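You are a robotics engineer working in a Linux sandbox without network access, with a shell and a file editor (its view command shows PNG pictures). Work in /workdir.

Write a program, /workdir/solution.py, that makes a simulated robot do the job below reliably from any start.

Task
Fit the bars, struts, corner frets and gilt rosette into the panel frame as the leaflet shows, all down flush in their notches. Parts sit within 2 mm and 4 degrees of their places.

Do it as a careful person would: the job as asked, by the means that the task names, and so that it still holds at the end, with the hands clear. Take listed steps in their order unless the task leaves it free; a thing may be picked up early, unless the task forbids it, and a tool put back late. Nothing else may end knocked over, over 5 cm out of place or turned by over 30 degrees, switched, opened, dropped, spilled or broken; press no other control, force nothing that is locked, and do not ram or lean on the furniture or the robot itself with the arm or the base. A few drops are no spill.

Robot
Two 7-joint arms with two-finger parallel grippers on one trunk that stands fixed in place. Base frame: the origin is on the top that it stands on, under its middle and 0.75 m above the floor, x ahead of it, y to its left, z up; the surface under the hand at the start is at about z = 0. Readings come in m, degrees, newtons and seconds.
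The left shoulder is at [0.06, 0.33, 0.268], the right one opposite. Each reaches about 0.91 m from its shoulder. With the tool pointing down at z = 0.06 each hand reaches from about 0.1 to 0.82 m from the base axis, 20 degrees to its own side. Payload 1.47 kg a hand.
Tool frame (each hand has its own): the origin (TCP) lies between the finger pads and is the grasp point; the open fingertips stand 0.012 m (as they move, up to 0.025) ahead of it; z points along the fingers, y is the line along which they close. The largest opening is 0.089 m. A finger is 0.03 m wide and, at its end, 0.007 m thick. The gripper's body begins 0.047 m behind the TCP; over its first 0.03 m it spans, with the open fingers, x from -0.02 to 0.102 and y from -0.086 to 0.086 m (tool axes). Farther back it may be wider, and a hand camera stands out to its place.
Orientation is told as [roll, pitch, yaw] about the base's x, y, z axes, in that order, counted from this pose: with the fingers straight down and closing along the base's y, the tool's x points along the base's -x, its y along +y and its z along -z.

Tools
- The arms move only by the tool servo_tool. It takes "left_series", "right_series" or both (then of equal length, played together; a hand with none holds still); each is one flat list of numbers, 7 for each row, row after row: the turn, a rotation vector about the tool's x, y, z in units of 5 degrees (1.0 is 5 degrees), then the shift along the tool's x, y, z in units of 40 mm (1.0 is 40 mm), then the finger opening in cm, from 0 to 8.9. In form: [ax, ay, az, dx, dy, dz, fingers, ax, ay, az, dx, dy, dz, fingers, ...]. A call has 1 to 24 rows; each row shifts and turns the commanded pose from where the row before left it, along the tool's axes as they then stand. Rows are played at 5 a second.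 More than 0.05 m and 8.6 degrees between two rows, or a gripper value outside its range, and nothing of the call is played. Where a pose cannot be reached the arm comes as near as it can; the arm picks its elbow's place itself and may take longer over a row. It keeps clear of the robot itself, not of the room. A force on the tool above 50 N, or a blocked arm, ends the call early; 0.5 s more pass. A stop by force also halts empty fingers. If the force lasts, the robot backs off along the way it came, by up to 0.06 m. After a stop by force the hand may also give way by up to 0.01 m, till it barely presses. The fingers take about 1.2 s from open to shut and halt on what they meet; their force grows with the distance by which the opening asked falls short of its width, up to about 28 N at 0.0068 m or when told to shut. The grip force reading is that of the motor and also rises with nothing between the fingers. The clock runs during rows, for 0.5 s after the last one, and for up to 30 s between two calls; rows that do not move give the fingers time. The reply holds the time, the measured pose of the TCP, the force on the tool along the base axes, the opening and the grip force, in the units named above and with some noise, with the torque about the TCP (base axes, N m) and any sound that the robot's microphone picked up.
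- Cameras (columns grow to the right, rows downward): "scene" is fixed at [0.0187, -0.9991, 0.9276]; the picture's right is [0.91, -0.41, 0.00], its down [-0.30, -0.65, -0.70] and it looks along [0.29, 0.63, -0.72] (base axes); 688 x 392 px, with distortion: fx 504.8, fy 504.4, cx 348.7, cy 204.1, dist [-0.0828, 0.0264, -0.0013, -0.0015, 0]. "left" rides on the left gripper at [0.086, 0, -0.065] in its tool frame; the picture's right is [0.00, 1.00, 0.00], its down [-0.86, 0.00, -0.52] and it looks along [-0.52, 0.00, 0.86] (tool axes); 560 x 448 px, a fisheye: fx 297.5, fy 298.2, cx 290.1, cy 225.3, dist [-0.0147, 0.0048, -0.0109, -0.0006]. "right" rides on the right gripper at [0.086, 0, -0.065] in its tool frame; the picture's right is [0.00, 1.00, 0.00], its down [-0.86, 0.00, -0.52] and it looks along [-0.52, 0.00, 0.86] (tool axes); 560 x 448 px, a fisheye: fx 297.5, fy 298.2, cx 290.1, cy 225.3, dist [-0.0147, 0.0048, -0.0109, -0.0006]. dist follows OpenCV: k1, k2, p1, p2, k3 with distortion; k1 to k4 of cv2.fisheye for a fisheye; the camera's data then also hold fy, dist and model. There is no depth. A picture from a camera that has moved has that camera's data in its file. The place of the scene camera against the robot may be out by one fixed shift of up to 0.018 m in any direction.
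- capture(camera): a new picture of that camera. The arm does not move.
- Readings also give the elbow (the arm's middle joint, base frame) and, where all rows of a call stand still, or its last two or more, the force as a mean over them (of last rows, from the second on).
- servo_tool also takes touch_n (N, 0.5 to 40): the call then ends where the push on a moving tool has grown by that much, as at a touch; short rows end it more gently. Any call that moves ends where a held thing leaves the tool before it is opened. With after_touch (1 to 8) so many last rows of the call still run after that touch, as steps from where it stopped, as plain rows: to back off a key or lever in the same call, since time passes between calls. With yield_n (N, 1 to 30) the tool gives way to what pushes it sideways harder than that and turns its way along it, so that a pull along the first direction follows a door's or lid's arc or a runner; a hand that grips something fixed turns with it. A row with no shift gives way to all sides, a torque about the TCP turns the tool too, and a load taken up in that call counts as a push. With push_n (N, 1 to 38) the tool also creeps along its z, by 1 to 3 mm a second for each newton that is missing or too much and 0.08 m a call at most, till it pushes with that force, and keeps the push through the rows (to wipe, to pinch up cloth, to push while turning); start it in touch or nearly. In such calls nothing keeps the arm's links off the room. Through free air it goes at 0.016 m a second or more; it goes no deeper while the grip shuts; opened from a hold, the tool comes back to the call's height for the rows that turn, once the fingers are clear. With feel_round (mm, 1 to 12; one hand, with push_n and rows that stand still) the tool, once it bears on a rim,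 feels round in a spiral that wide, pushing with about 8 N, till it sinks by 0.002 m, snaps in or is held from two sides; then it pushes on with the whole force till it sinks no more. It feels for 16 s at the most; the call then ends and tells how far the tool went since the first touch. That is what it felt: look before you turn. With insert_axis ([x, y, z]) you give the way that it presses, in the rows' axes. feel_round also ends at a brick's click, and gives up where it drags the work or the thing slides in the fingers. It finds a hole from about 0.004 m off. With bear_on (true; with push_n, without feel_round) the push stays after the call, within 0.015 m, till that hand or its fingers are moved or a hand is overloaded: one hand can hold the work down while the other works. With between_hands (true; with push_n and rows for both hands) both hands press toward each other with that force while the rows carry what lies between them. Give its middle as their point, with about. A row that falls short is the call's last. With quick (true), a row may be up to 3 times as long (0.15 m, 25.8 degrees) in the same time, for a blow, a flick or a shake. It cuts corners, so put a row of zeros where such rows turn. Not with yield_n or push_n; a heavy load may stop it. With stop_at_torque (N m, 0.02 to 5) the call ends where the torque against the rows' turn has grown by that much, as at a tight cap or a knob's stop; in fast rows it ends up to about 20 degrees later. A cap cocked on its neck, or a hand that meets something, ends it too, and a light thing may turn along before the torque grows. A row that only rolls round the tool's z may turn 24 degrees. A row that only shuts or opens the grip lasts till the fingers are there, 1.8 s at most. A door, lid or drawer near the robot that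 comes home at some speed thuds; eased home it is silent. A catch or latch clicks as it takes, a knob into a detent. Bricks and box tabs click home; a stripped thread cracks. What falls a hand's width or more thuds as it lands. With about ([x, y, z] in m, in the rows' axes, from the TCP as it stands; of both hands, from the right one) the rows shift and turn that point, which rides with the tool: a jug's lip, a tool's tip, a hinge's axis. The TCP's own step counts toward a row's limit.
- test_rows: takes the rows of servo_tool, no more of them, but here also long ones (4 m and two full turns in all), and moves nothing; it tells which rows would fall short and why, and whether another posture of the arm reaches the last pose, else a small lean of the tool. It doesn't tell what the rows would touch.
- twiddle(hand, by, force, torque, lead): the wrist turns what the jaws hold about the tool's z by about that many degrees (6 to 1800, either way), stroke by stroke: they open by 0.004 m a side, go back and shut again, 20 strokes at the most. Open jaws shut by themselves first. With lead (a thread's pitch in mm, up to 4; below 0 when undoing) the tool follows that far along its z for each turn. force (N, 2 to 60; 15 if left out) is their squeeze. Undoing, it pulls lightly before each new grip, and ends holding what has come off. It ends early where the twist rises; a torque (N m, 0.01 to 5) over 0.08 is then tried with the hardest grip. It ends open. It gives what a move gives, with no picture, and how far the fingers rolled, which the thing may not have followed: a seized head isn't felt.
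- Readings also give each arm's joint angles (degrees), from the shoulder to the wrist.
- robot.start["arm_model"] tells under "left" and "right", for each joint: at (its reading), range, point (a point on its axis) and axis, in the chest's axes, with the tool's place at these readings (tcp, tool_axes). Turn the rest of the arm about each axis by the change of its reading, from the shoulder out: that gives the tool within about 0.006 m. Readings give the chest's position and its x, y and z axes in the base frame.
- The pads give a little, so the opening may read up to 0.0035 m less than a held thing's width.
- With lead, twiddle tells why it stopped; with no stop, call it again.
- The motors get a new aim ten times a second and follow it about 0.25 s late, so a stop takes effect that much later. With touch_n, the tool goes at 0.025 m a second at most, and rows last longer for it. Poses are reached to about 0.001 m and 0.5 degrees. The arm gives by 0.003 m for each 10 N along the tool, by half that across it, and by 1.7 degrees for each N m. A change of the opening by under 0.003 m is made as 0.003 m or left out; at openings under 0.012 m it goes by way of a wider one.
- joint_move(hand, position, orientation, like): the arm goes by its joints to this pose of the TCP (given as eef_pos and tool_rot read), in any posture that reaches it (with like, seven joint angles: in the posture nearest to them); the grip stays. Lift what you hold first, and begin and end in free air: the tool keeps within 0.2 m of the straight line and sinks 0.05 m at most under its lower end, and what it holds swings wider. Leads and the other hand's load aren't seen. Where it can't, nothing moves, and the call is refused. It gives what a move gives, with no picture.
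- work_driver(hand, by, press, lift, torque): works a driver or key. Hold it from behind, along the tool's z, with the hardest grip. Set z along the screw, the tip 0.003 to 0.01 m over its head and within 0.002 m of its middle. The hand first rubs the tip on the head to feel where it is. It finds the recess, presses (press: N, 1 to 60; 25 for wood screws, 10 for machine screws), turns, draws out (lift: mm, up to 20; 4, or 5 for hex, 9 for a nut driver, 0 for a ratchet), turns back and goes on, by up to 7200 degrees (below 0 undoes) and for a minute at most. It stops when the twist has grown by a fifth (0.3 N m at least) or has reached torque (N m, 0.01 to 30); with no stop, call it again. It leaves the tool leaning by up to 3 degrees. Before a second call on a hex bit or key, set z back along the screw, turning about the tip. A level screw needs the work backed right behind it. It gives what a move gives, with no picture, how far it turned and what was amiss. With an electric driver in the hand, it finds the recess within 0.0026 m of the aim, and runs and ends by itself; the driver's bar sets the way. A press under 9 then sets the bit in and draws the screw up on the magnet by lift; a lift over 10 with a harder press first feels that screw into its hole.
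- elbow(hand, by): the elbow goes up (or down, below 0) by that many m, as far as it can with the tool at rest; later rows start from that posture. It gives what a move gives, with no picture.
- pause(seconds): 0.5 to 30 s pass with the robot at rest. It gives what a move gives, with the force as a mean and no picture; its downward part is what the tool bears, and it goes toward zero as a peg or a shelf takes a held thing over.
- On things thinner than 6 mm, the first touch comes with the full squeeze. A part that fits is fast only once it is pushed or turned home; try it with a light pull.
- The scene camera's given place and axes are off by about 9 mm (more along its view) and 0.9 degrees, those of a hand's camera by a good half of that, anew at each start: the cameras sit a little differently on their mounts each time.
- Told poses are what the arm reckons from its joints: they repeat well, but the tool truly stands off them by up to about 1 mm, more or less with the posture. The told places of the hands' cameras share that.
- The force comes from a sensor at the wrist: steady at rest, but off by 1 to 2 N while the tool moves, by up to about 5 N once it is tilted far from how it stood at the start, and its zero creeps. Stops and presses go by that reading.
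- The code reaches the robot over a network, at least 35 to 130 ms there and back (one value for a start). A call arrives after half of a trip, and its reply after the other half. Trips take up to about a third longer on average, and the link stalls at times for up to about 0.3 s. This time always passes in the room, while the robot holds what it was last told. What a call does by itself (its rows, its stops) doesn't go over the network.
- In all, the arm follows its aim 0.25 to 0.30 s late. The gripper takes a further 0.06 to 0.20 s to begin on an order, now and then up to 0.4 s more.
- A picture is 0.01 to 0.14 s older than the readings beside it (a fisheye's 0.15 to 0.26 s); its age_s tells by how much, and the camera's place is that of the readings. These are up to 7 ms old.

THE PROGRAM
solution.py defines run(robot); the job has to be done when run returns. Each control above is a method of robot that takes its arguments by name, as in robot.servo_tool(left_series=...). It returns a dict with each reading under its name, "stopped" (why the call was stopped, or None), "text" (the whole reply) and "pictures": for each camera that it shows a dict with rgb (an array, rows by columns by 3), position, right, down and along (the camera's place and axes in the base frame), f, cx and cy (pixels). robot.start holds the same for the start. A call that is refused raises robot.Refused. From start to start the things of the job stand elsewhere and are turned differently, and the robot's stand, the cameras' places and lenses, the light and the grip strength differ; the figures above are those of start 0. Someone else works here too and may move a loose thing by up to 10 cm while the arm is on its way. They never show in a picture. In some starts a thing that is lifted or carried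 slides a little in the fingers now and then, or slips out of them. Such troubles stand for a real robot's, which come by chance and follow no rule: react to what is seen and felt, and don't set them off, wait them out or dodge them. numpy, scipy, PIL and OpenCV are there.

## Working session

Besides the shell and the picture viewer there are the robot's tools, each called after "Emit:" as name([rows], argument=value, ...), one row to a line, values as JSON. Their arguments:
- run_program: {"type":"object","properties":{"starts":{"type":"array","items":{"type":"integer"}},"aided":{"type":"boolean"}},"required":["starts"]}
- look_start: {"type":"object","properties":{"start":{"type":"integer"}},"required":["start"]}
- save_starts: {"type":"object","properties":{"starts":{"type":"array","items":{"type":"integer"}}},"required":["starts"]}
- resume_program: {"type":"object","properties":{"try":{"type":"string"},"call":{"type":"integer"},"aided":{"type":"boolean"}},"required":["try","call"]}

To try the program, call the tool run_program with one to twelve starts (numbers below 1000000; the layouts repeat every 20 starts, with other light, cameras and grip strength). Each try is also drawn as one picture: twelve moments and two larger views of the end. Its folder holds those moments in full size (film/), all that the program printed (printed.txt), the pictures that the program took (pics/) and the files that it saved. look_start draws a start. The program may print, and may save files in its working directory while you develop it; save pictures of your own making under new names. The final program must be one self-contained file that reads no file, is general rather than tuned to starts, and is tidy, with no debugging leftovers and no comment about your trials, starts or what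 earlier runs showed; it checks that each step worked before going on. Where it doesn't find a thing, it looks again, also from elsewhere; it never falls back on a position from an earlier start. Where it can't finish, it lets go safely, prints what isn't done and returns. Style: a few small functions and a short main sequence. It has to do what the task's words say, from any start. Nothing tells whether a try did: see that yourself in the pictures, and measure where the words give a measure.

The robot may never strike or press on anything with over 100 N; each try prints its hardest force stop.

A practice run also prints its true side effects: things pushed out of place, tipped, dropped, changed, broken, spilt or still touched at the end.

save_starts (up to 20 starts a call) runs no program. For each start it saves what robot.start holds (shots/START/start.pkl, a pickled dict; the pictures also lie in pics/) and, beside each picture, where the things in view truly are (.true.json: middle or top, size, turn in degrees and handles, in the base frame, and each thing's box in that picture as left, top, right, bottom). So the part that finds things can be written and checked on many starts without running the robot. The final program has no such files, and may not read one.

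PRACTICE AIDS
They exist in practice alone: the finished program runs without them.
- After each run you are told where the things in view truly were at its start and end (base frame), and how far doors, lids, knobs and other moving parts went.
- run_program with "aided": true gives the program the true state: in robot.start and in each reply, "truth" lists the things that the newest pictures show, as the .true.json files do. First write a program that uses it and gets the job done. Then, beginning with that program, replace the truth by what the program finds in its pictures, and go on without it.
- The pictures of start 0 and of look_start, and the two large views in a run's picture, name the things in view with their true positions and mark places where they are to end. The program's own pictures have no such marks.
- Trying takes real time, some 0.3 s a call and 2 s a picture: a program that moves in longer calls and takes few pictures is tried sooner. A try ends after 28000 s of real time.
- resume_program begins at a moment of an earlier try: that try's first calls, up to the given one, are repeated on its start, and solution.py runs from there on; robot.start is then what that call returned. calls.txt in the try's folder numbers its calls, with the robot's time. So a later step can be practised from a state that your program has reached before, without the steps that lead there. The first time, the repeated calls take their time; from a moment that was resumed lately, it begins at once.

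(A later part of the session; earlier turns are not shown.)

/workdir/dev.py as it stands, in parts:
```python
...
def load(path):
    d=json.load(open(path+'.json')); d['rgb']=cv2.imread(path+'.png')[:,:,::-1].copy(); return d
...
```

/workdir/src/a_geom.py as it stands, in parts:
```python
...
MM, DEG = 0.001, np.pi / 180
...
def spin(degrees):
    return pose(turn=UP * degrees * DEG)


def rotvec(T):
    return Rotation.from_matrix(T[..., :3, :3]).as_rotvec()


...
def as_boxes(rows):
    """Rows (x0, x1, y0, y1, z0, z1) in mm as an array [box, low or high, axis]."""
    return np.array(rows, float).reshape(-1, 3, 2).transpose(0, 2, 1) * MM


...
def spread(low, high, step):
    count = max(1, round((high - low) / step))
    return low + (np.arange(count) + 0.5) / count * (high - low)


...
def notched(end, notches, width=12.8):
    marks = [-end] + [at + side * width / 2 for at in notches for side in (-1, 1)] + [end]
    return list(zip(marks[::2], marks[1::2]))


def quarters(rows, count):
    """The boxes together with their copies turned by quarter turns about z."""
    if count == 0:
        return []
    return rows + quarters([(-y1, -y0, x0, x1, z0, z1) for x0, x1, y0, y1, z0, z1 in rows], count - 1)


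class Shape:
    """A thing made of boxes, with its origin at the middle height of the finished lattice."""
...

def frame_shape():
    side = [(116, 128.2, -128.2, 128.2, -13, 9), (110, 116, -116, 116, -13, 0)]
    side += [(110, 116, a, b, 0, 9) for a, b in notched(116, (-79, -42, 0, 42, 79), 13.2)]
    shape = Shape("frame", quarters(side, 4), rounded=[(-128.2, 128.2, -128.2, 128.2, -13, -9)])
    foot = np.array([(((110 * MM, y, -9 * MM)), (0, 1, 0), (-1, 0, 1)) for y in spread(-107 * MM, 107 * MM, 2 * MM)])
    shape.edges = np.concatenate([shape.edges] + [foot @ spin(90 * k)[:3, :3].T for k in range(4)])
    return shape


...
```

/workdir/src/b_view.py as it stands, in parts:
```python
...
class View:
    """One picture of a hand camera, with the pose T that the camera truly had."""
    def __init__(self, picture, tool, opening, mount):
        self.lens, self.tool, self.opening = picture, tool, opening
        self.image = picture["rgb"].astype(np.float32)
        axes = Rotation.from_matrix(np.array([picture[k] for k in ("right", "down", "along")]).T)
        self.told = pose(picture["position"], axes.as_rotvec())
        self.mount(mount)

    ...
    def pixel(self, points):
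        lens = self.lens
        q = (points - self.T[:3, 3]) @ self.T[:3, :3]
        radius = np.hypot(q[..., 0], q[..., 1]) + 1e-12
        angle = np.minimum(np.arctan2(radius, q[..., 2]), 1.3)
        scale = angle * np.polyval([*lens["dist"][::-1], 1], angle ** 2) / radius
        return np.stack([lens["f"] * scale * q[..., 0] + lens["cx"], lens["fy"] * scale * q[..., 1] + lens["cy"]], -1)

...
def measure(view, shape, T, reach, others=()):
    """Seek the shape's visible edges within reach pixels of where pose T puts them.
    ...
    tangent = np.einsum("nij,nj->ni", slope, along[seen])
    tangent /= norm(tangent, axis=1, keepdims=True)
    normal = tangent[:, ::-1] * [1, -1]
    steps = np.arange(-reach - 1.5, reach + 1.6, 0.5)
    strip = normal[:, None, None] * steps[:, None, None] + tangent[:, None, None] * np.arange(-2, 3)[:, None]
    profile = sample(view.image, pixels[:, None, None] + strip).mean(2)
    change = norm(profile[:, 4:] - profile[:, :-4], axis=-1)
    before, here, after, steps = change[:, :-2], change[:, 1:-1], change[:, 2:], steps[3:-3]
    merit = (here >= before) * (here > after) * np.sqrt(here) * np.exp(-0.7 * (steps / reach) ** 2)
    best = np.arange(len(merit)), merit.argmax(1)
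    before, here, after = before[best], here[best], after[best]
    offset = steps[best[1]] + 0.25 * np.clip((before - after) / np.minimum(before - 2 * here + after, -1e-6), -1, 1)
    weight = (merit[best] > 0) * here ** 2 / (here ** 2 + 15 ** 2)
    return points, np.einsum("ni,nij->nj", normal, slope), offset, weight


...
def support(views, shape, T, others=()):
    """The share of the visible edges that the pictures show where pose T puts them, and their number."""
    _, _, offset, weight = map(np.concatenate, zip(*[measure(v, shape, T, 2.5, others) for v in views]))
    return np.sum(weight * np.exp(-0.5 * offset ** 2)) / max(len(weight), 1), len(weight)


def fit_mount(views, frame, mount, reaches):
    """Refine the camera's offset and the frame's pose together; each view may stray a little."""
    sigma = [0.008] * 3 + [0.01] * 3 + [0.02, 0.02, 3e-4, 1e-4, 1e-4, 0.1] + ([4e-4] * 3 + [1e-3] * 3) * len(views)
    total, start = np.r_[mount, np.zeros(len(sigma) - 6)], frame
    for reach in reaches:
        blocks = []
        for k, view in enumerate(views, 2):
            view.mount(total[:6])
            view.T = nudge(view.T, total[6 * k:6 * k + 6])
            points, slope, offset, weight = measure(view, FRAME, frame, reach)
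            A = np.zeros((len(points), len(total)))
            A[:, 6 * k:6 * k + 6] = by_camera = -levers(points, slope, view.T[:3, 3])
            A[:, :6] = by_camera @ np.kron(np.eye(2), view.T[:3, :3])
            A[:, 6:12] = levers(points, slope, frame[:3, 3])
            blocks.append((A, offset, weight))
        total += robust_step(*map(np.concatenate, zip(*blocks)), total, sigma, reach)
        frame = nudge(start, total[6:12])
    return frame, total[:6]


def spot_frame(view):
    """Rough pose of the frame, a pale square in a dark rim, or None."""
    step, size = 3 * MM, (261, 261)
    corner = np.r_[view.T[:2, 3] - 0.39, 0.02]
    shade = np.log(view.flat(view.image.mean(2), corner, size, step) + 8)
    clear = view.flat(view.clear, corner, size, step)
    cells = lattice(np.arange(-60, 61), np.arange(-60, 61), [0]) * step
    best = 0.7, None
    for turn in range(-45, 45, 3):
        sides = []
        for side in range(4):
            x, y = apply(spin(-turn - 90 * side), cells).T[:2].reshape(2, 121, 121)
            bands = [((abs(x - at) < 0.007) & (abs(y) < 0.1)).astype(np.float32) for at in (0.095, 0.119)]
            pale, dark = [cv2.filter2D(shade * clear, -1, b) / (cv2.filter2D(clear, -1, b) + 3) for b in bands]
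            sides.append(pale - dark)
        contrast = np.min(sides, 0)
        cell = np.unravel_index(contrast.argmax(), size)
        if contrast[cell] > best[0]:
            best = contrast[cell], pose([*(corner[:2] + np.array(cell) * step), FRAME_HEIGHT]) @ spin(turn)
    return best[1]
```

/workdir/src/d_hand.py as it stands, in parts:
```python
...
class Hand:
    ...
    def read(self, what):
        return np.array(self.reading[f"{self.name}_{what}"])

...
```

View /workdir/v/t1.png

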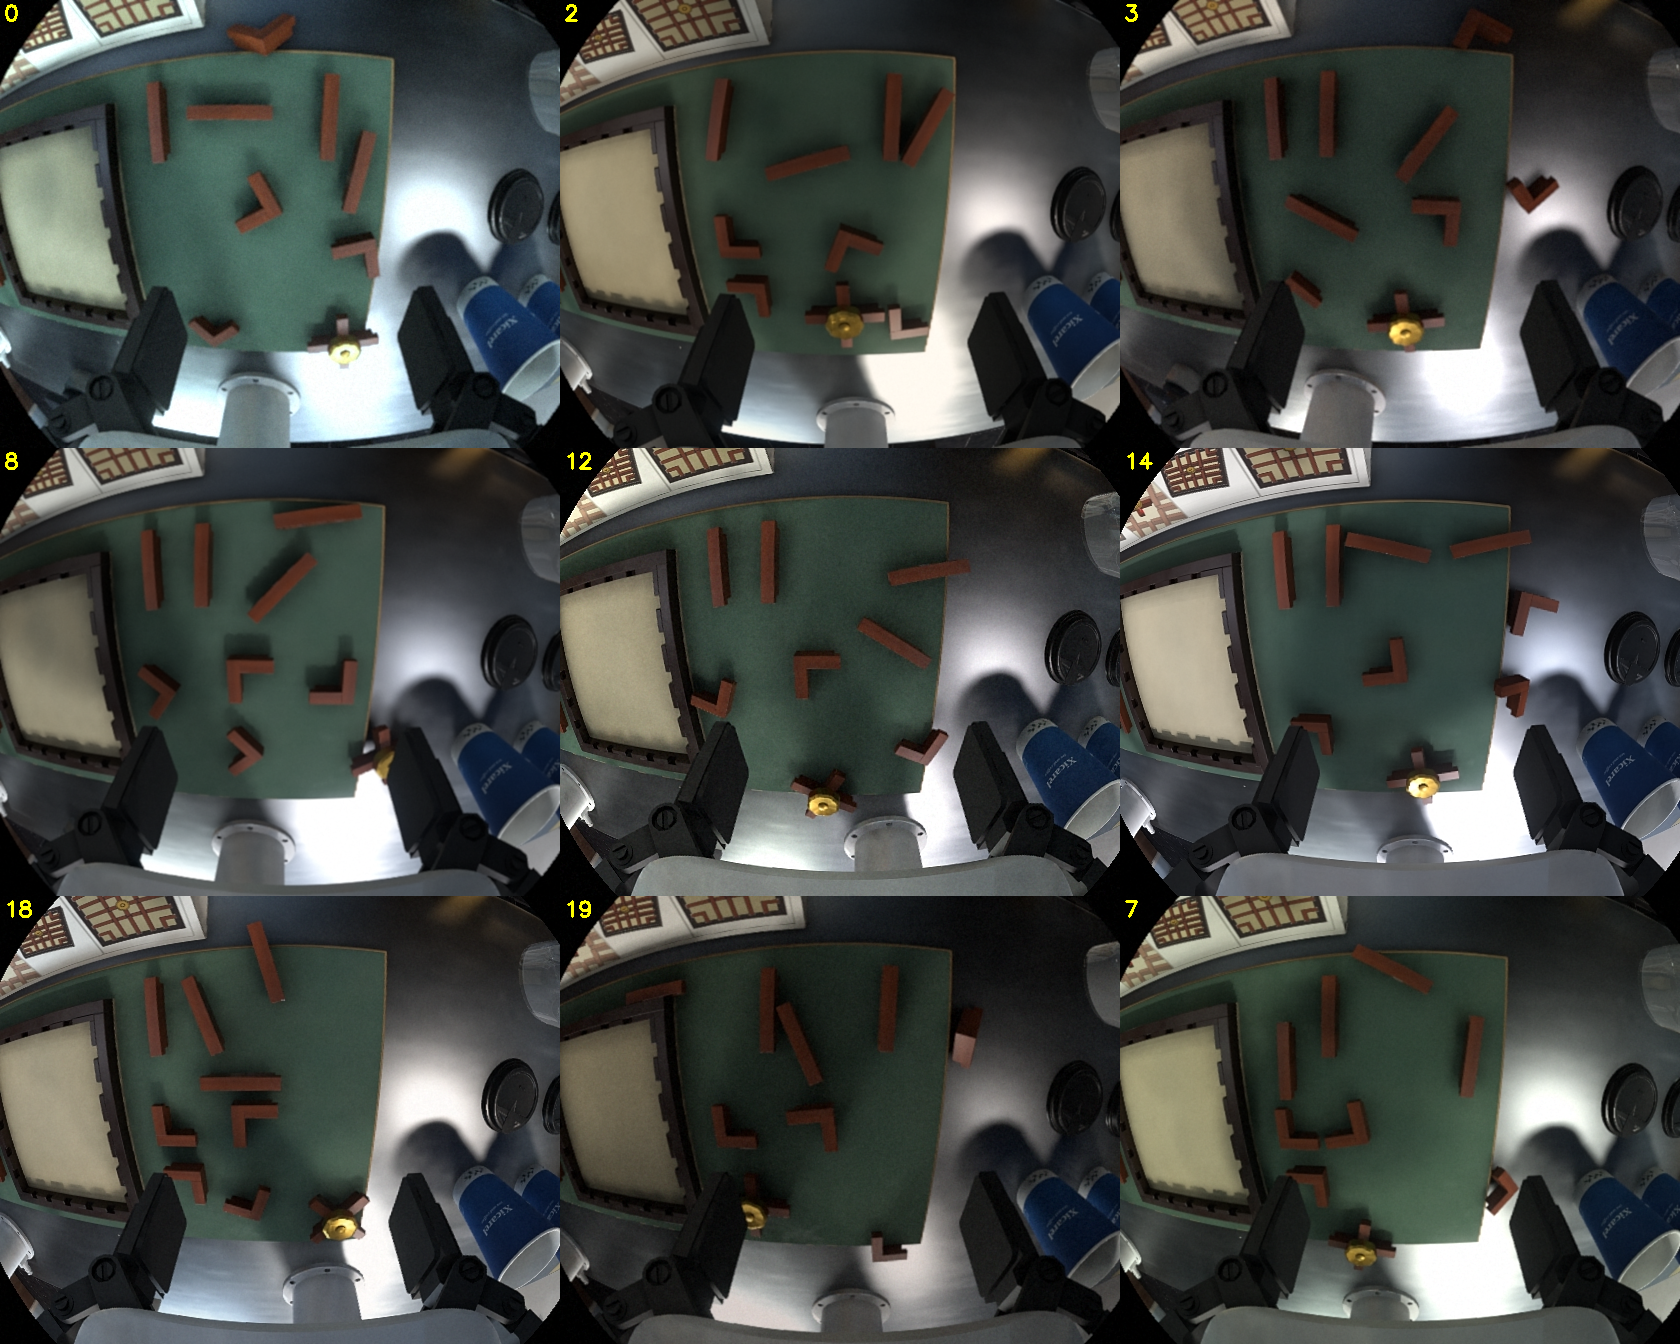

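View /workdir/v/t2.png

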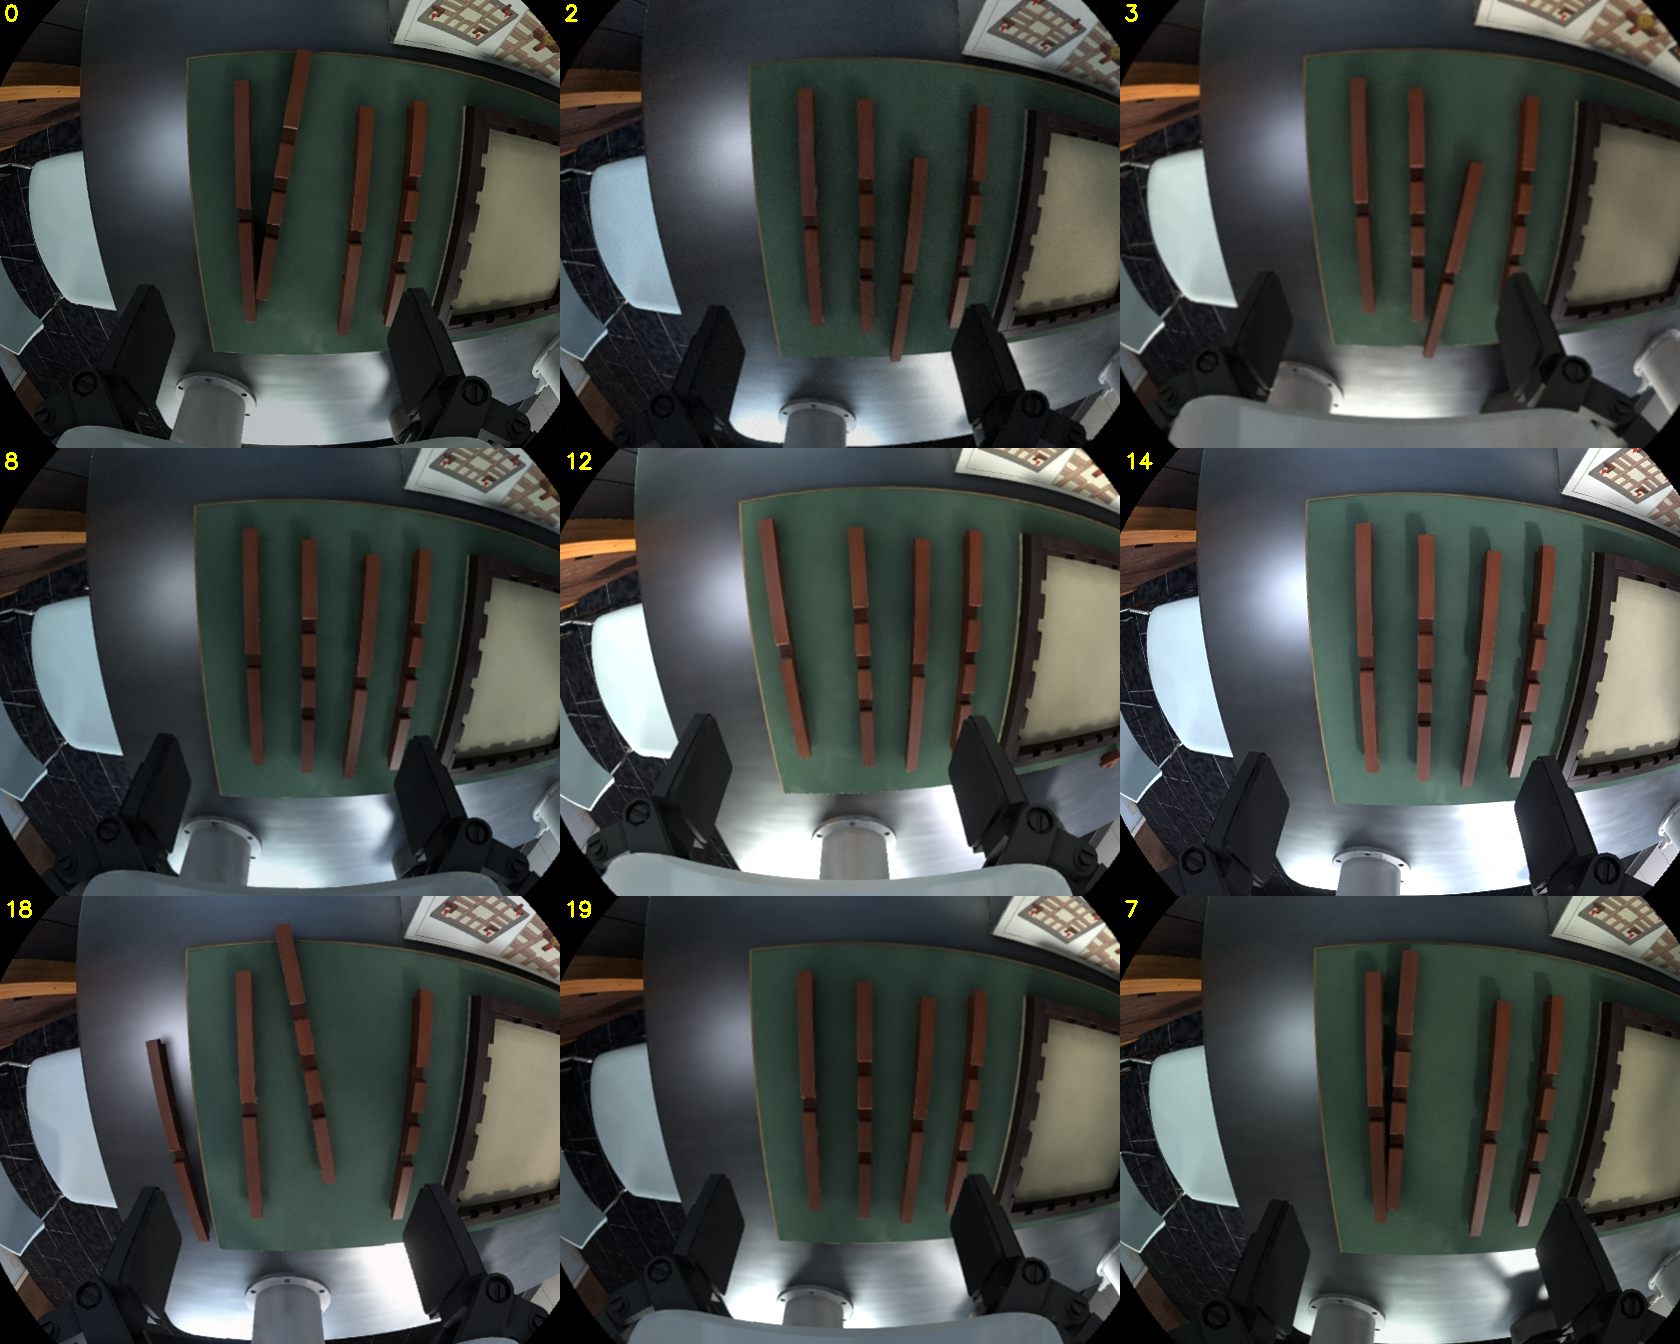

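```bash
cd /workdir; python3 - <<'E'
import re
s=open('src/a_geom.py').read()
s=s[:s.index('def frame_shape')]+'''def frame_shapes():
    """The frame, and the same with only the bold line where its walls meet the paper."""
    side = [(116, 128.2, -128.2, 128.2, -13, 9), (110, 116, -116, 116, -13, 0)]
    side += [(110, 116, a, b, 0, 9) for a, b in notched(116, (-79, -42, 0, 42, 79), 13.2)]
    whole, bold = [Shape("frame", quarters(side, 4), [(-128.2, 128.2, -128.2, 128.2, -13, -9)]) for _ in range(2)]
    foot = np.array([((0.11, y, -0.009), (0, 1, 0), (-1, 0, 1)) for y in spread(-0.107, 0.107, 2 * MM)])
    bold.edges = np.concatenate([foot @ spin(90 * k)[:3, :3].T for k in range(4)])
    whole.edges = np.concatenate([whole.edges, bold.edges])
    return whole, bold


FRAME, PAPER = frame_shapes()
FRAME_HEIGHT = 0.025
BOARD = as_boxes([(-165, 165, -390, 390, -25, -13)])
'''
open('src/a_geom.py','w').write(s)
s=open('src/b_view.py').read()
s=s.replace('def fit_mount(views, frame, mount, reaches):','def fit_mount(views, shape, frame, mount, reaches):').replace('measure(view, FRAME, frame, reach)','measure(view, shape, frame, reach)')
open('src/b_view.py','w').write(s)
E
cat > lib.py <<'E'
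import pickle, json, sys, time, glob
_src=''.join(open(f'/workdir/src/{n}').read() for n in sorted(__import__('os').listdir('/workdir/src')) if n[1]=='_' and n.endswith('.py'))
open('/tmp/_all.py','w').write(_src)
exec(compile(_src,'/tmp/_all.py','exec'))
np.set_printoptions(precision=2, suppress=True, linewidth=170)
E
cat > t7.py <<'E'
from lib import *
rng=np.random.default_rng(0)
res={}
for s in (0,2,3,7,8,12,14,18,19):
    D=pickle.load(open(f'runs/005_start{s}/survey.pkl','rb'))
    for h in D:
        t=time.time()
        mount=np.zeros(6)
        views=[View(*c,mount) for c in D[h]['cal']]
        frame=spot_frame(views[0])
        frame,mount=fit_mount(views,PAPER,frame,mount,(45,35,25,16,10,6))
        m0=mount.copy()
        frame,mount=fit_mount(views,FRAME,frame,mount,(4,3,2,2,1.5))
        print(s,h,m0[:3]*1e3,mount[:3]*1e3,mount[3:]/DEG,'old',(D[h]['mount']-mount)[:3]*1e3,frame[:2,3]*1e3,round(rotvec(frame)[2]/DEG,2),np.array([support([v],FRAME,frame)[0] for v in views]),round(time.time()-t,1))
        D[h]['mount']=mount; D[h]['frame']=frame
    pickle.dump(D,open(f'runs/005_start{s}/survey2.pkl','wb'))
E
python3 t7.py
```

```text
0 left [ 3.61  3.61 12.83] [ 1.39 -0.36 11.45] [-0.58  0.12  1.58] old [ 1.93  1.33 -8.91] [332.12 -75.97] -2.41 [0.45 0.24 0.14 0.4  0.26 0.13 0.35] 2.5
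0 right [-0.61 -0.87  2.  ] [-0.72 -0.82  1.67] [-0.3  -0.02 -0.1 ] old [-0.01  0.12 -0.24] [337.43 -75.47] 0.34 [0.61 0.68 0.75 0.65 0.72 0.7  0.67] 2.4
2 left [ 1.89 -6.3   0.92] [ 1.95 -6.59  0.37] [ 0.1  -0.06  0.55] old [ 0.    0.05 -0.1 ] [386.31 -25.2 ] 0.01 [0.61 0.57 0.71 0.61 0.69 0.68 0.62] 2.4
2 right [-4.31 -2.13  4.61] [-4.15 -2.12  4.35] [ 0.12 -0.1  -0.18] old [-0.    0.11 -0.23] [387.78 -26.22] 0.11 [0.62 0.65 0.7  0.65 0.7  0.7  0.64] 2.4
3 left [ 7.05  4.81 -4.95] [ 7.03  4.77 -5.36] [-0.14  0.27  0.02] old [-0.   -0.31  0.54] [ 337.71 -125.1 ] -0.11 [0.54 0.51 0.6  0.54 0.62 0.57 0.55] 2.3
3 right [-2.16  1.23  5.26] [-2.29  1.33  4.96] [-0.35  0.7  -0.64] old [0. 0. 0.] [ 338.23 -124.27] 0.45 [0.58 0.57 0.65 0.61 0.65 0.65 0.57] 2.4
7 left [-5.29 -3.2  12.21] [-5.15 -3.12 12.1 ] [ 0.41 -0.08 -0.24] old [ 0.    0.15 -0.32] [388.28 -76.43] 0.1 [0.63 0.67 0.71 0.63 0.71 0.73 0.66] 2.3
7 right [ 0.41  0.14 -5.51] [ 0.46  0.28 -5.73] [-0.31  0.11 -0.17] old [-0.01  0.14 -0.27] [388.05 -75.96] 0.29 [0.6  0.66 0.71 0.66 0.69 0.71 0.6 ] 2.4
8 left [-1.04 -0.35 -3.08] [-1.01 -0.42 -3.25] [ 0.17 -0.13 -0.59] old [-0.   -0.02  0.05] [337.19 -76.18] 0.0 [0.61 0.6  0.72 0.62 0.69 0.68 0.6 ] 2.4
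8 right [3.34 2.26 0.82] [3.28 2.29 0.44] [ 0.01  0.35 -0.38] old [-0.01  0.16 -0.29] [337.3  -77.03] 0.22 [0.54 0.61 0.7  0.58 0.69 0.65 0.6 ] 2.4
12 left [3.75 8.46 4.12] [4.16 8.32 3.95] [-0.69  0.13 -0.25] old [0.33 0.64 0.02] [338.11  24.3 ] 0.02 [0.63 0.66 0.72 0.67 0.7  0.77 0.72] 2.4
12 right [ 0.48  4.43 -1.34] [ 0.29  3.93 -2.65] [-0.09  0.   -0.07] old [-0.    0.14 -0.27] [337.45  23.17] -0.03 [0.65 0.75 0.79 0.74 0.77 0.75 0.72] 2.3
14 left [ 3.02 -4.11 11.57] [ 3.27 -4.24 11.45] [ 0.17  0.22 -0.89] old [ 0.    0.01 -0.02] [387.12 -25.02] 0.55 [0.72 0.68 0.79 0.7  0.79 0.78 0.72] 2.4
14 right [-2.18 -0.3  -8.85] [-1.95 -0.47 -9.23] [-0.7  -0.27 -0.02] old [-0.    0.07 -0.14] [387.78 -26.54] 0.03 [0.67 0.72 0.78 0.72 0.74 0.75 0.7 ] 2.4
18 left [-1.29 -0.09  8.23] [-1.02 -0.08  8.18] [-0.11  0.29  0.5 ] old [ 0.    0.02 -0.03] [338.17  24.06] 0.08 [0.63 0.65 0.75 0.67 0.76 0.76 0.65] 2.5
18 right [ 0.33  1.12 -1.8 ] [ 0.58  0.69 -3.26] [-0.86  0.41 -0.08] old [-0.01  0.14 -0.25] [338.25  24.04] 0.17 [0.67 0.71 0.79 0.7  0.73 0.78 0.69] 2.4
19 left [ 1.72  2.14 -1.8 ] [ 1.88  1.82 -2.13] [-0.37 -0.02 -0.12] old [-0.    0.08 -0.13] [387.65 -26.91] 0.18 [0.57 0.56 0.65 0.61 0.66 0.67 0.62] 2.4
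19 right [-1.22  3.35  3.14] [-1.63  3.42  2.53] [-0.03  0.21 -0.29] old [-0.    0.08 -0.14] [388.55 -26.34] 0.25 [0.54 0.57 0.61 0.62 0.65 0.65 0.59] 2.5
```

```bash
cd /workdir; cat > t7.py <<'E'
from lib import *
def draw(view,items,scale=1):
    im=cv2.resize((255*(view.image/255)**0.6).astype(np.uint8)[:,:,::-1],None,fx=scale,fy=scale,interpolation=cv2.INTER_CUBIC)
    for shape,T in items:
        pts,sl,off,w=measure(view,shape,T,2.5)
        for p in (view.pixel(pts)+.5)*scale-.5: cv2.circle(im,(int(round(p[0])),int(round(p[1]))),0,(0,255,255),-1)
    return im
D=pickle.load(open(f'runs/005_start0/survey.pkl','rb'))['left']
mount=np.zeros(6)
views=[View(*c,mount) for c in D['cal']]
frame=spot_frame(views[0]); print(frame[:3,3],rotvec(frame)/DEG)
for r in (45,35,25,16,10,6):
    frame,mount=fit_mount(views,PAPER,frame,mount,(r,))
    print(r,frame[:3,3]*1e3,rotvec(frame)/DEG,mount[:3]*1e3,mount[3:]/DEG)
ims=[draw(v,[(PAPER,frame)]) for v in views]
cv2.imwrite('v/t.png',np.vstack([np.hstack(ims[:3]),np.hstack(ims[3:6])]))
E
python3 t7.py
```

```text
[ 0.34 -0.08  0.03] [0. 0. 0.]
45 [333.48 -77.54  25.11] [-0.01  0.01 -0.25] [2.2  0.48 9.5 ] [ 0.25  0.09 -0.4 ]
35 [331.13 -76.61  25.18] [-0.01  0.02 -0.6 ] [ 2.48  3.75 13.01] [ 0.63 -0.02  0.38]
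25 [330.02 -76.19  25.22] [-0.01  0.02 -0.53] [ 5.76  5.48 14.57] [ 0.83 -0.71  0.34]
16 [330.16 -76.71  25.22] [-0.01  0.03 -0.97] [ 4.7   5.45 14.47] [ 0.73 -0.52  0.72]
10 [331.34 -76.91  25.32] [-0.01  0.03 -1.24] [ 3.12  5.12 13.25] [ 0.48 -0.18  0.82]
6 [333.02 -76.47  25.44] [-0.01  0.03 -0.74] [ 2.91  5.52 13.95] [ 0.32 -0.14  0.23]
```

View /workdir/v/t.png

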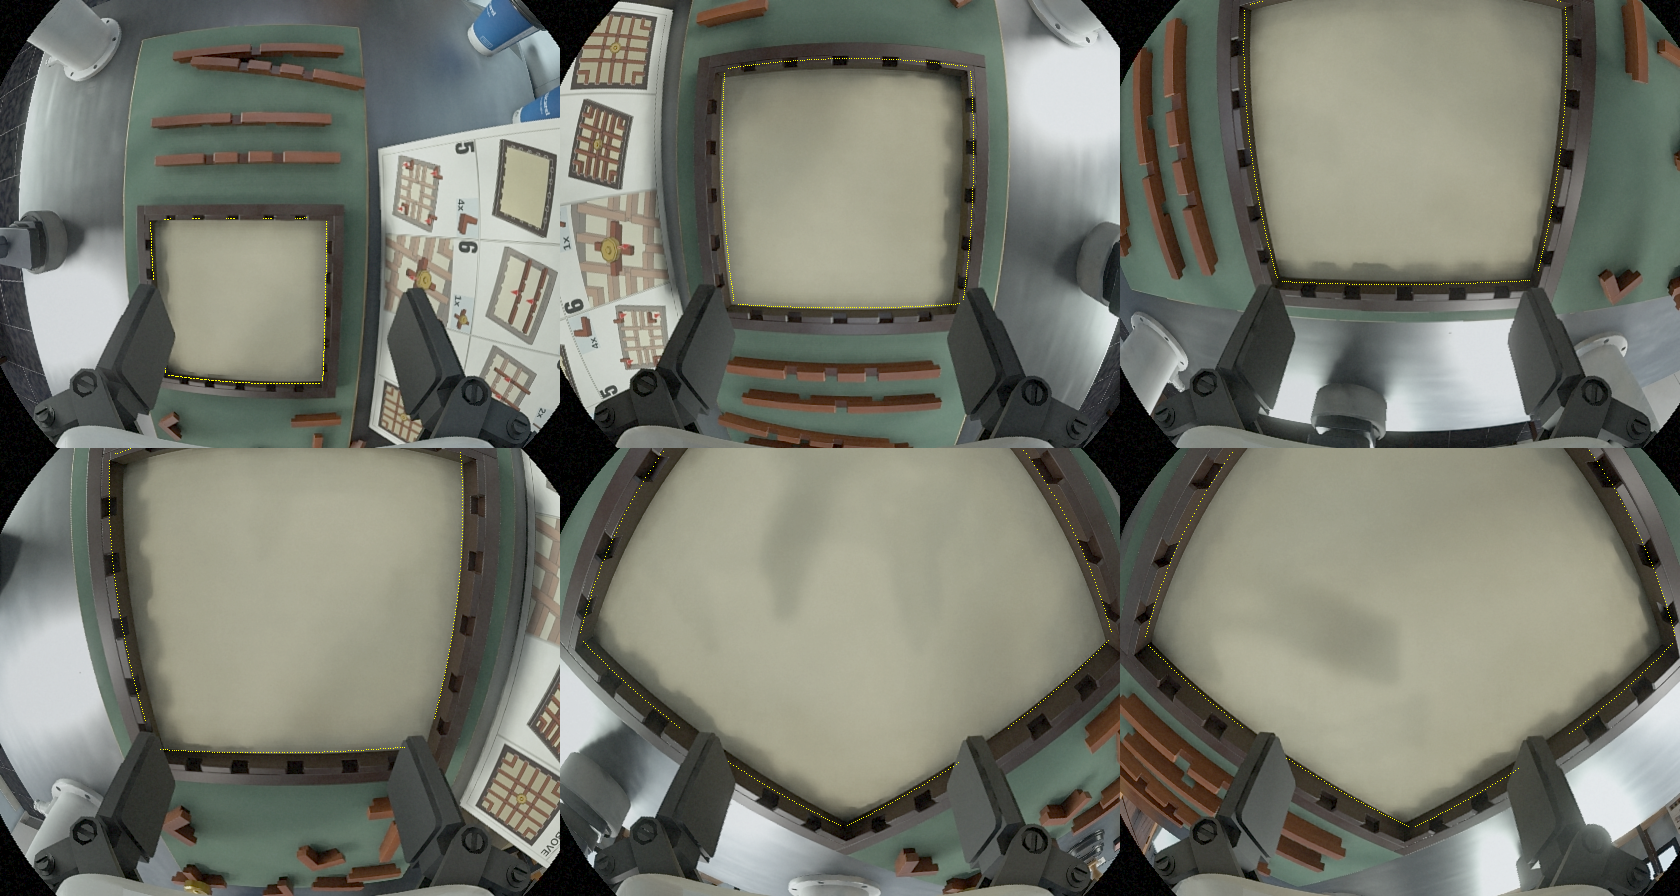

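```bash
cd /workdir; cat >> t7.py <<'E'
for v in views:
    p,sl,off,w=measure(v,PAPER,frame,16)
    print(np.round(off[::20],1), w.mean())
mount=np.zeros(6); frame=spot_frame(View(*D['cal'][0],mount))
for v in views:
    v.mount(mount)
    p,sl,off,w=measure(v,PAPER,frame,45)
    print(np.round(off[::20],1), w.mean())
E
python3 t7.py
```

```text
[ 0.34 -0.08  0.03] [0. 0. 0.]
45 [333.48 -77.54  25.11] [-0.01  0.01 -0.25] [2.2  0.48 9.5 ] [ 0.25  0.09 -0.4 ]
35 [331.13 -76.61  25.18] [-0.01  0.02 -0.6 ] [ 2.48  3.75 13.01] [ 0.63 -0.02  0.38]
25 [330.02 -76.19  25.22] [-0.01  0.02 -0.53] [ 5.76  5.48 14.57] [ 0.83 -0.71  0.34]
16 [330.16 -76.71  25.22] [-0.01  0.03 -0.97] [ 4.7   5.45 14.47] [ 0.73 -0.52  0.72]
10 [331.34 -76.91  25.32] [-0.01  0.03 -1.24] [ 3.12  5.12 13.25] [ 0.48 -0.18  0.82]
6 [333.02 -76.47  25.44] [-0.01  0.03 -0.74] [ 2.91  5.52 13.95] [ 0.32 -0.14  0.23]
[-0.5 -0.5  0.4  0.3 -1.4 -1.6  1.4 -1.7 -2.3 -3.5 -3.8 -4.1  2.5  2.4  2.1] 0.9350266
[-8.7 -1.9 -2.3 -2.6 -2.9 -2.9 -0.6 -1.  -1.4 -1.4 -1.8 11.1 -2.2 -3.  -1.9 -3.7  3.1 -2.7 10.5 10.   9.4  9. ] 0.88763326
[ -0.9   6.4   5.9   5.3   4.6   3.9   4.5   4.2   3.6 -10.3 -10.7  -7.3  -5.4  -6.2   5.3   4.9   4.4] 0.92655647
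[ 0.7  0.3 -0.2 -0.8 -1.1 -4.7 -8.8 -9.1 -9.7 -9.3  0.6  0.4 -0.5 -1.2 -1.6] 0.9142476
[  7.7   8.8   9.5 -11.4  -1.1  -9.6 -13.1   9.2   8.  -13.3 -12.3   3.5   3.1   2.3   1.6] 0.9233644
[ 9.6  8.5  7.4  4.1  3.6  2.7  2.1  1.5  8.1  8.4  8.4  7.8 -0.3 -0.5 -0.9] 0.93578815
[ 0.8  0.2 -0.1 -0.6 -0.9 -0.9 -1.2 -1.7 -2.3 -2.5 -2.9 -3.7 -4.2 -4.8] 0.92053616
[ -0.   -0.    1.    1.1  -0.6  -0.8 -12.2 -32.9  -0.8  -1.2  -1.2  -1.4  -1.6] 0.95135367
[ -7.5  -8.1  -8.8  -8.9  -9.   -8.8  -3.5  -3.6  -4.   -4.   -4.  -17.4 -39.5  -7.4  -7.4  -7.7  -4.4   2.4   1.6   1.8   1.2   1. ] 0.9266394
[-13.8  -2.6  -5.6  -6.1  -6.9  -7.2  -7.4  -7.5   2.1   2.4   1.7 -11.9 -12.1  17.1  11.1  -6.7   4.4   4.4   4.1] 0.94296193
[ -1.   -1.4  -1.7  -1.7  -2.  -16.1  -3.2  -4.5 -14.1  -0.6 -15.5 -15.5 -15.1 -20.1   0.4  -0.1  -0.7  -1. ] 0.9427998
[ -2.5  -3.3  -3.7  -4.1  -9.5  -9.  -23.4 -23.6  -1.2 -29.  -26.8   1.8   1.8   1.7   1.7   1.6] 0.9548612
[ -1.8 -12.2 -11.3 -23.6  -5.6  -6.1  -6.5  -6.4   3.2 -32.1 -35.5 -19.3 -19.1 -11.4  14.3   4.5] 0.9523427
[ -9.8 -10.8 -11.1 -11.  -10.6  -3.3  -3.4  -3.9  -4.1  -4.1   6.    6.5 -33.  -11.1 -11.1] 0.94050705
```

```bash
cd /workdir; cat >> lib.py <<'E'
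def draw(view,items,scale=1,g=0.6):
    im=cv2.resize((255*(view.image/255)**g).astype(np.uint8)[:,:,::-1],None,fx=scale,fy=scale,interpolation=cv2.INTER_CUBIC)
    for it in items:
        shape,T=it[:2]
        pts,sl,off,w=measure(view,shape,T,2.5)
        col={'frame':(255,255,0),'notched bar':(0,255,255),'bridging bar':(255,0,255)}.get(shape.name,(0,255,255))
        for p in (view.pixel(pts)+.5)*scale-.5: cv2.circle(im,(int(round(p[0])),int(round(p[1]))),0 if scale<2 else 1,col,-1)
    return im
def mosaic(ims,cols,out='/workdir/v/t.png'):
    ims=list(ims)
    while len(ims)%cols: ims.append(ims[0]*0)
    cv2.imwrite(out,np.vstack([np.hstack(ims[k:k+cols]) for k in range(0,len(ims),cols)]))
E
cat > t7.py <<'E'
from lib import *
import copy
rng=np.random.default_rng(int(sys.argv[2]))
mode=sys.argv[1]
def bare(view,frame):
    shade=cv2.GaussianBlur(view.image.sum(2),(0,0),1)
    c,r=view.pixel(frame[:3,3]).astype(int)
    labels=cv2.connectedComponents((shade>0.45*shade[r,c]).astype(np.uint8))[1]
    v=copy.copy(view); v.image=np.dstack([(labels==labels[r,c]).astype(np.float32)*100]*3); v.image=cv2.GaussianBlur(v.image,(0,0),1)
    return v
bad=0
for s in (0,2,3,7,8,12,14,18,19):
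    D=pickle.load(open(f'runs/005_start{s}/survey.pkl','rb'))
    for h in D:
      for rep in range(2):
        t=time.time()
        true=D[h]['mount']
        err=rng.normal(size=6)*[.007,.007,.013,.008,.008,.008]
        if rep==0: err=-true
        mount=true+err
        views=[View(*c,mount) for c in D[h]['cal']]
        frame=spot_frame(views[0])
        if mode=='inc':
            for k in range(2,8): frame,mount=fit_mount(views[:k],PAPER,frame,mount,(16,10,6))
        else:
            frame,mount=fit_mount([bare(v,frame) for v in views],PAPER,frame,mount,(50,30,16,8))
        m0=mount.copy()
        frame,mount=fit_mount(views,FRAME,frame,mount,(5,4,3,2,1.5))
        sup=min(support([v],FRAME,frame)[0] for v in views)
        bad+=sup<0.48
        if sup<0.48 or rep==1: print(s,h,err[:3]*1e3,(m0-true)[:3]*1e3,(mount-true)[:3]*1e3,round(sup,2),round(time.time()-t,1))
print(mode,'bad',bad)
E
(python3 t7.py inc 1 > /tmp/a.txt &  python3 t7.py bare 1 > /tmp/b.txt; wait; cat /tmp/a.txt /tmp/b.txt)
```

```text
0 left [-3.76  4.07  4.74] [ 0.02 -0.03 -0.18] [ 0.01  0.11 -0.24] 0.64 2.9
0 right [-5.47 -1.8   0.11] [0.1  0.03 0.2 ] [-0.    0.06 -0.11] 0.61 8.3
2 left [14.82 -7.78 -4.91] [27.47 -1.64 -0.83] [26.71 -1.22 -0.51] 0.18 3.4
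2 right [-0.5  -6.61 -1.28] [-0.16  0.01  0.23] [-0.    0.01 -0.02] 0.62 3.9
3 left [ 6.15 -7.5  11.89] [-0.05  0.3  -0.26] [ 0.01  0.31 -0.54] 0.51 4.7
3 right [  1.65   5.32 -21.43] [ 0.12 -0.11  0.29] [ 0.   -0.   -0.01] 0.57 2.8
7 left [-0.77 -3.12 10.08] [-0.13 -0.12  0.24] [-0.   -0.06  0.14] 0.63 7.6
7 right [ 6.13  1.8  -1.23] [-0.11 -0.13  0.18] [-0.    0.   -0.01] 0.6 3.9
8 left [-0.88  4.68 15.84] [ 0.04 -0.14  0.03] [ 0.    0.02 -0.04] 0.6 6.4
8 right [ 0.24  0.1  -9.29] [0.05 0.02 0.26] [-0.    0.05 -0.09] 0.54 4.0
12 left [ -8.75   4.12 -10.93] [-8.85  1.68  2.29] [-10.07   1.72   1.54] 0.22 3.9
12 right [  0.05  -7.87 -14.21] [ 2.76 -7.98  8.16] [ 1.54 -8.27  6.83] 0.23 3.8
14 left [  5.83  -4.13 -13.73] [-0.25  0.21 -0.06] [ 0.    0.08 -0.17] 0.68 3.0
14 right [-4.41  1.62  9.1 ] [0.02 0.05 0.05] [-0.    0.01 -0.02] 0.67 3.0
18 left [-11.7    5.81  -7.47] [-0.28  0.03 -0.  ] [ 0.    0.02 -0.05] 0.63 7.8
18 right [ -5.46   0.61 -20.21] [ 0.1   0.19 -0.11] [-0.    0.13 -0.27] 0.67 2.4
0 left [-3.32 -0.97 -2.54] [ 0.1   1.41 -6.11] [-3.04  2.78 -5.81] 0.26 2.7
0 left [-3.76  4.07  4.74] [-0.27  1.08 -6.17] [-1.37  1.56 -4.42] 0.23 2.7
0 right [-5.47 -1.8   0.11] [-1.13 -1.26 -2.38] [ 0.01 -0.19  0.39] 0.61 8.4
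2 left [14.82 -7.78 -4.91] [-0.89  0.86 -4.  ] [-0.   -0.22  0.43] 0.57 3.0
2 right [-0.5  -6.61 -1.28] [ 3.16 -0.66 -5.21] [0.02 0.02 0.24] 0.23 2.8
3 left [ 6.15 -7.5  11.89] [ 1.38  1.38 -2.89] [ 0.01  0.31 -0.55] 0.51 2.4
3 right [  1.65   5.32 -21.43] [ 0.53  0.15 -4.9 ] [-0.    0.   -0.01] 0.57 2.3
7 left [-0.77 -3.12 10.08] [-0.87 -1.14 -1.9 ] [-0.   -0.25  0.54] 0.63 5.0
7 right [ 6.13  1.8  -1.23] [-0.57  0.91 -4.12] [ 0.   -0.19  0.39] 0.6 8.1
8 left [1.01 0.44 3.2 ] [ 0.13  4.26 -7.25] [-1.95  4.02 -5.47] 0.28 3.4
8 left [-0.88  4.68 15.84] [ 0.89  6.44 -7.72] [-1.64  4.11 -5.77] 0.28 2.8
8 right [ 0.24  0.1  -9.29] [-2.58  0.51 -4.34] [ 0.   -0.19  0.42] 0.51 4.6
12 left [ -8.75   4.12 -10.93] [ 1.44 -0.5  -4.43] [-0.32 -0.68  0.06] 0.63 3.2
12 right [  0.05  -7.87 -14.21] [ 1.98  0.22 -3.71] [ 0.01 -0.1   0.19] 0.65 4.3
14 left [ -3.27   4.23 -11.43] [-0.6  -0.78 -6.47] [ 0.27  3.67 -3.85] 0.26 2.5
14 left [  5.83  -4.13 -13.73] [-1.3  -0.55 -5.69] [ 0.41  2.12 -2.48] 0.21 5.6
14 right [1.96 0.4  9.38] [ 3.76 -3.02 -8.82] [-0.55  1.06 -7.46] 0.28 2.5
14 right [-4.41  1.62  9.1 ] [ 3.76 -2.94 -8.79] [-0.59  1.1  -7.31] 0.28 3.7
18 left [-11.7    5.81  -7.47] [ 1.61 -0.7  -4.82] [-0.   -0.17  0.2 ] 0.63 5.5
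18 right [-0.57 -0.82  3.51] [ 2.95  0.33 -5.02] [-0.04 -0.08  0.19] 0.39 7.3
18 right [ -5.46   0.61 -20.21] [ 3.17 -0.69 -4.63] [ 0.01 -0.13  0.25] 0.67 8.0Traceback (most recent call last):
  File "/workdir/t7.py", line 26, in <module>
    frame,mount=fit_mount([bare(v,frame) for v in views],PAPER,frame,mount,(50,30,16,8))
                           ~~~~^^^^^^^^^
  File "/workdir/t7.py", line 7, in bare
    c,r=view.pixel(frame[:3,3]).astype(int)
                   ~~~~~^^^^^^
TypeError: 'NoneType' object is not subscriptable
Traceback (most recent call last):
  File "/workdir/t7.py", line 24, in <module>
    for k in range(2,8): frame,mount=fit_mount(views[:k],PAPER,frame,mount,(16,10,6))
                                     ~~~~~~~~~^^^^^^^^^^^^^^^^^^^^^^^^^^^^^^^^^^^^^^^
  File "/tmp/_all.py", line 300, in fit_mount
    points, slope, offset, weight = measure(view, shape, frame, reach)
                                    ~~~~~~~^^^^^^^^^^^^^^^^^^^^^^^^^^^
  File "/tmp/_all.py", line 236, in measure
    points = apply(T, shape.edges[:, 0])
  File "/tmp/_all.py", line 39, in apply
    return points @ np.swapaxes(T[..., :3, :3], -1, -2) + T[..., None, :3, 3]
                                ~^^^^^^^^^^^^^
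TypeError: 'NoneType' object is not subscriptable
```

```bash
cd /workdir; cat > t7.py <<'E'
import lib
from lib import *
cv2.setNumThreads(1)
mode=sys.argv[1]
rng=np.random.default_rng(1)
src=lib._src
if 'lin' in mode: src=src.replace('* np.sqrt(here) *','* here ** (0.5 if reach < 6 else 1.5) *')
if 'gam' in mode: src=src.replace('self.image = picture["rgb"].astype(np.float32)','self.image = 16*np.sqrt(picture["rgb"].astype(np.float32)+3)')
src=src.replace('best = 0.7, None','best = 0.3, None').replace('    return best[1]\n','    spot_frame.c=best[0]\n    return best[1]\n')
exec(src)
bad=0;sups=[];cs=[]
for s in (0,2,3,7,8,12,14,18,19):
    D=pickle.load(open(f'runs/005_start{s}/survey.pkl','rb'))
    for h in D:
      true=D[h]['mount']
      views=[View(*c,np.zeros(6)) for c in D[h]['cal']]
      v=View(*D[h]['cal'][0],np.zeros(6)); v.image=D[h]['cal'][0][0]['rgb'].astype(np.float32)
      f0=spot_frame(v); cs.append(spot_frame.c)
      for rep in range(3):
        err=rng.normal(size=6)*[.007,.007,.013,.008,.008,.008]
        mount=true+err; frame=f0
        for k in (2,3,4,7): frame,mount=fit_mount(views[:k],PAPER,frame,mount,(20,12,6))
        m0=mount.copy()
        frame,mount=fit_mount(views,FRAME,frame,mount,(4,2,1.5))
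        sup=np.mean([support([v],FRAME,frame)[0] for v in views])
        b=norm((mount-true)[:3])>1.5e-3
        bad+=b
        if b: print(s,h,err[:3]*1e3,(m0-true)[:3]*1e3,(mount-true)[:3]*1e3,round(sup,2))
        else: sups.append(sup)
print(mode,'bad',bad,min(sups),np.mean(sups),np.array(cs))
E
(python3 t7.py lin > /tmp/a.txt &  python3 t7.py lingam > /tmp/b.txt; wait; cat /tmp/a.txt /tmp/b.txt; python3 t7.py plain > /tmp/a.txt &  python3 t7.py gam > /tmp/b.txt; wait; cat /tmp/a.txt /tmp/b.txt)
```

```text
8 left [ -8.23   1.12 -27.79] [  1.55 -25.18  -8.  ] [  3.01 -29.44  -6.74] 0.21
lin bad 1 0.5616669478147117 0.6673243289757257 [1.18 1.1  1.13 1.16 0.96 1.09 1.   0.99 1.1  1.06 1.13 1.04 1.15 1.02 1.15 1.06 1.02 1.1 ]
lingam bad 0 0.627551500360183 0.7234193802519366 [1.18 1.1  1.13 1.16 0.96 1.09 1.   0.99 1.1  1.06 1.13 1.04 1.15 1.02 1.15 1.06 1.02 1.1 ]
8 left [ -8.23   1.12 -27.79] [  3.88 -30.93 -14.48] [  4.17 -31.99 -14.43] 0.18
plain bad 1 0.5617158580825142 0.6673442441059034 [1.18 1.1  1.13 1.16 0.96 1.09 1.   0.99 1.1  1.06 1.13 1.04 1.15 1.02 1.15 1.06 1.02 1.1 ]
gam bad 0 0.6276591705171801 0.7234369774337479 [1.18 1.1  1.13 1.16 0.96 1.09 1.   0.99 1.1  1.06 1.13 1.04 1.15 1.02 1.15 1.06 1.02 1.1 ]
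```

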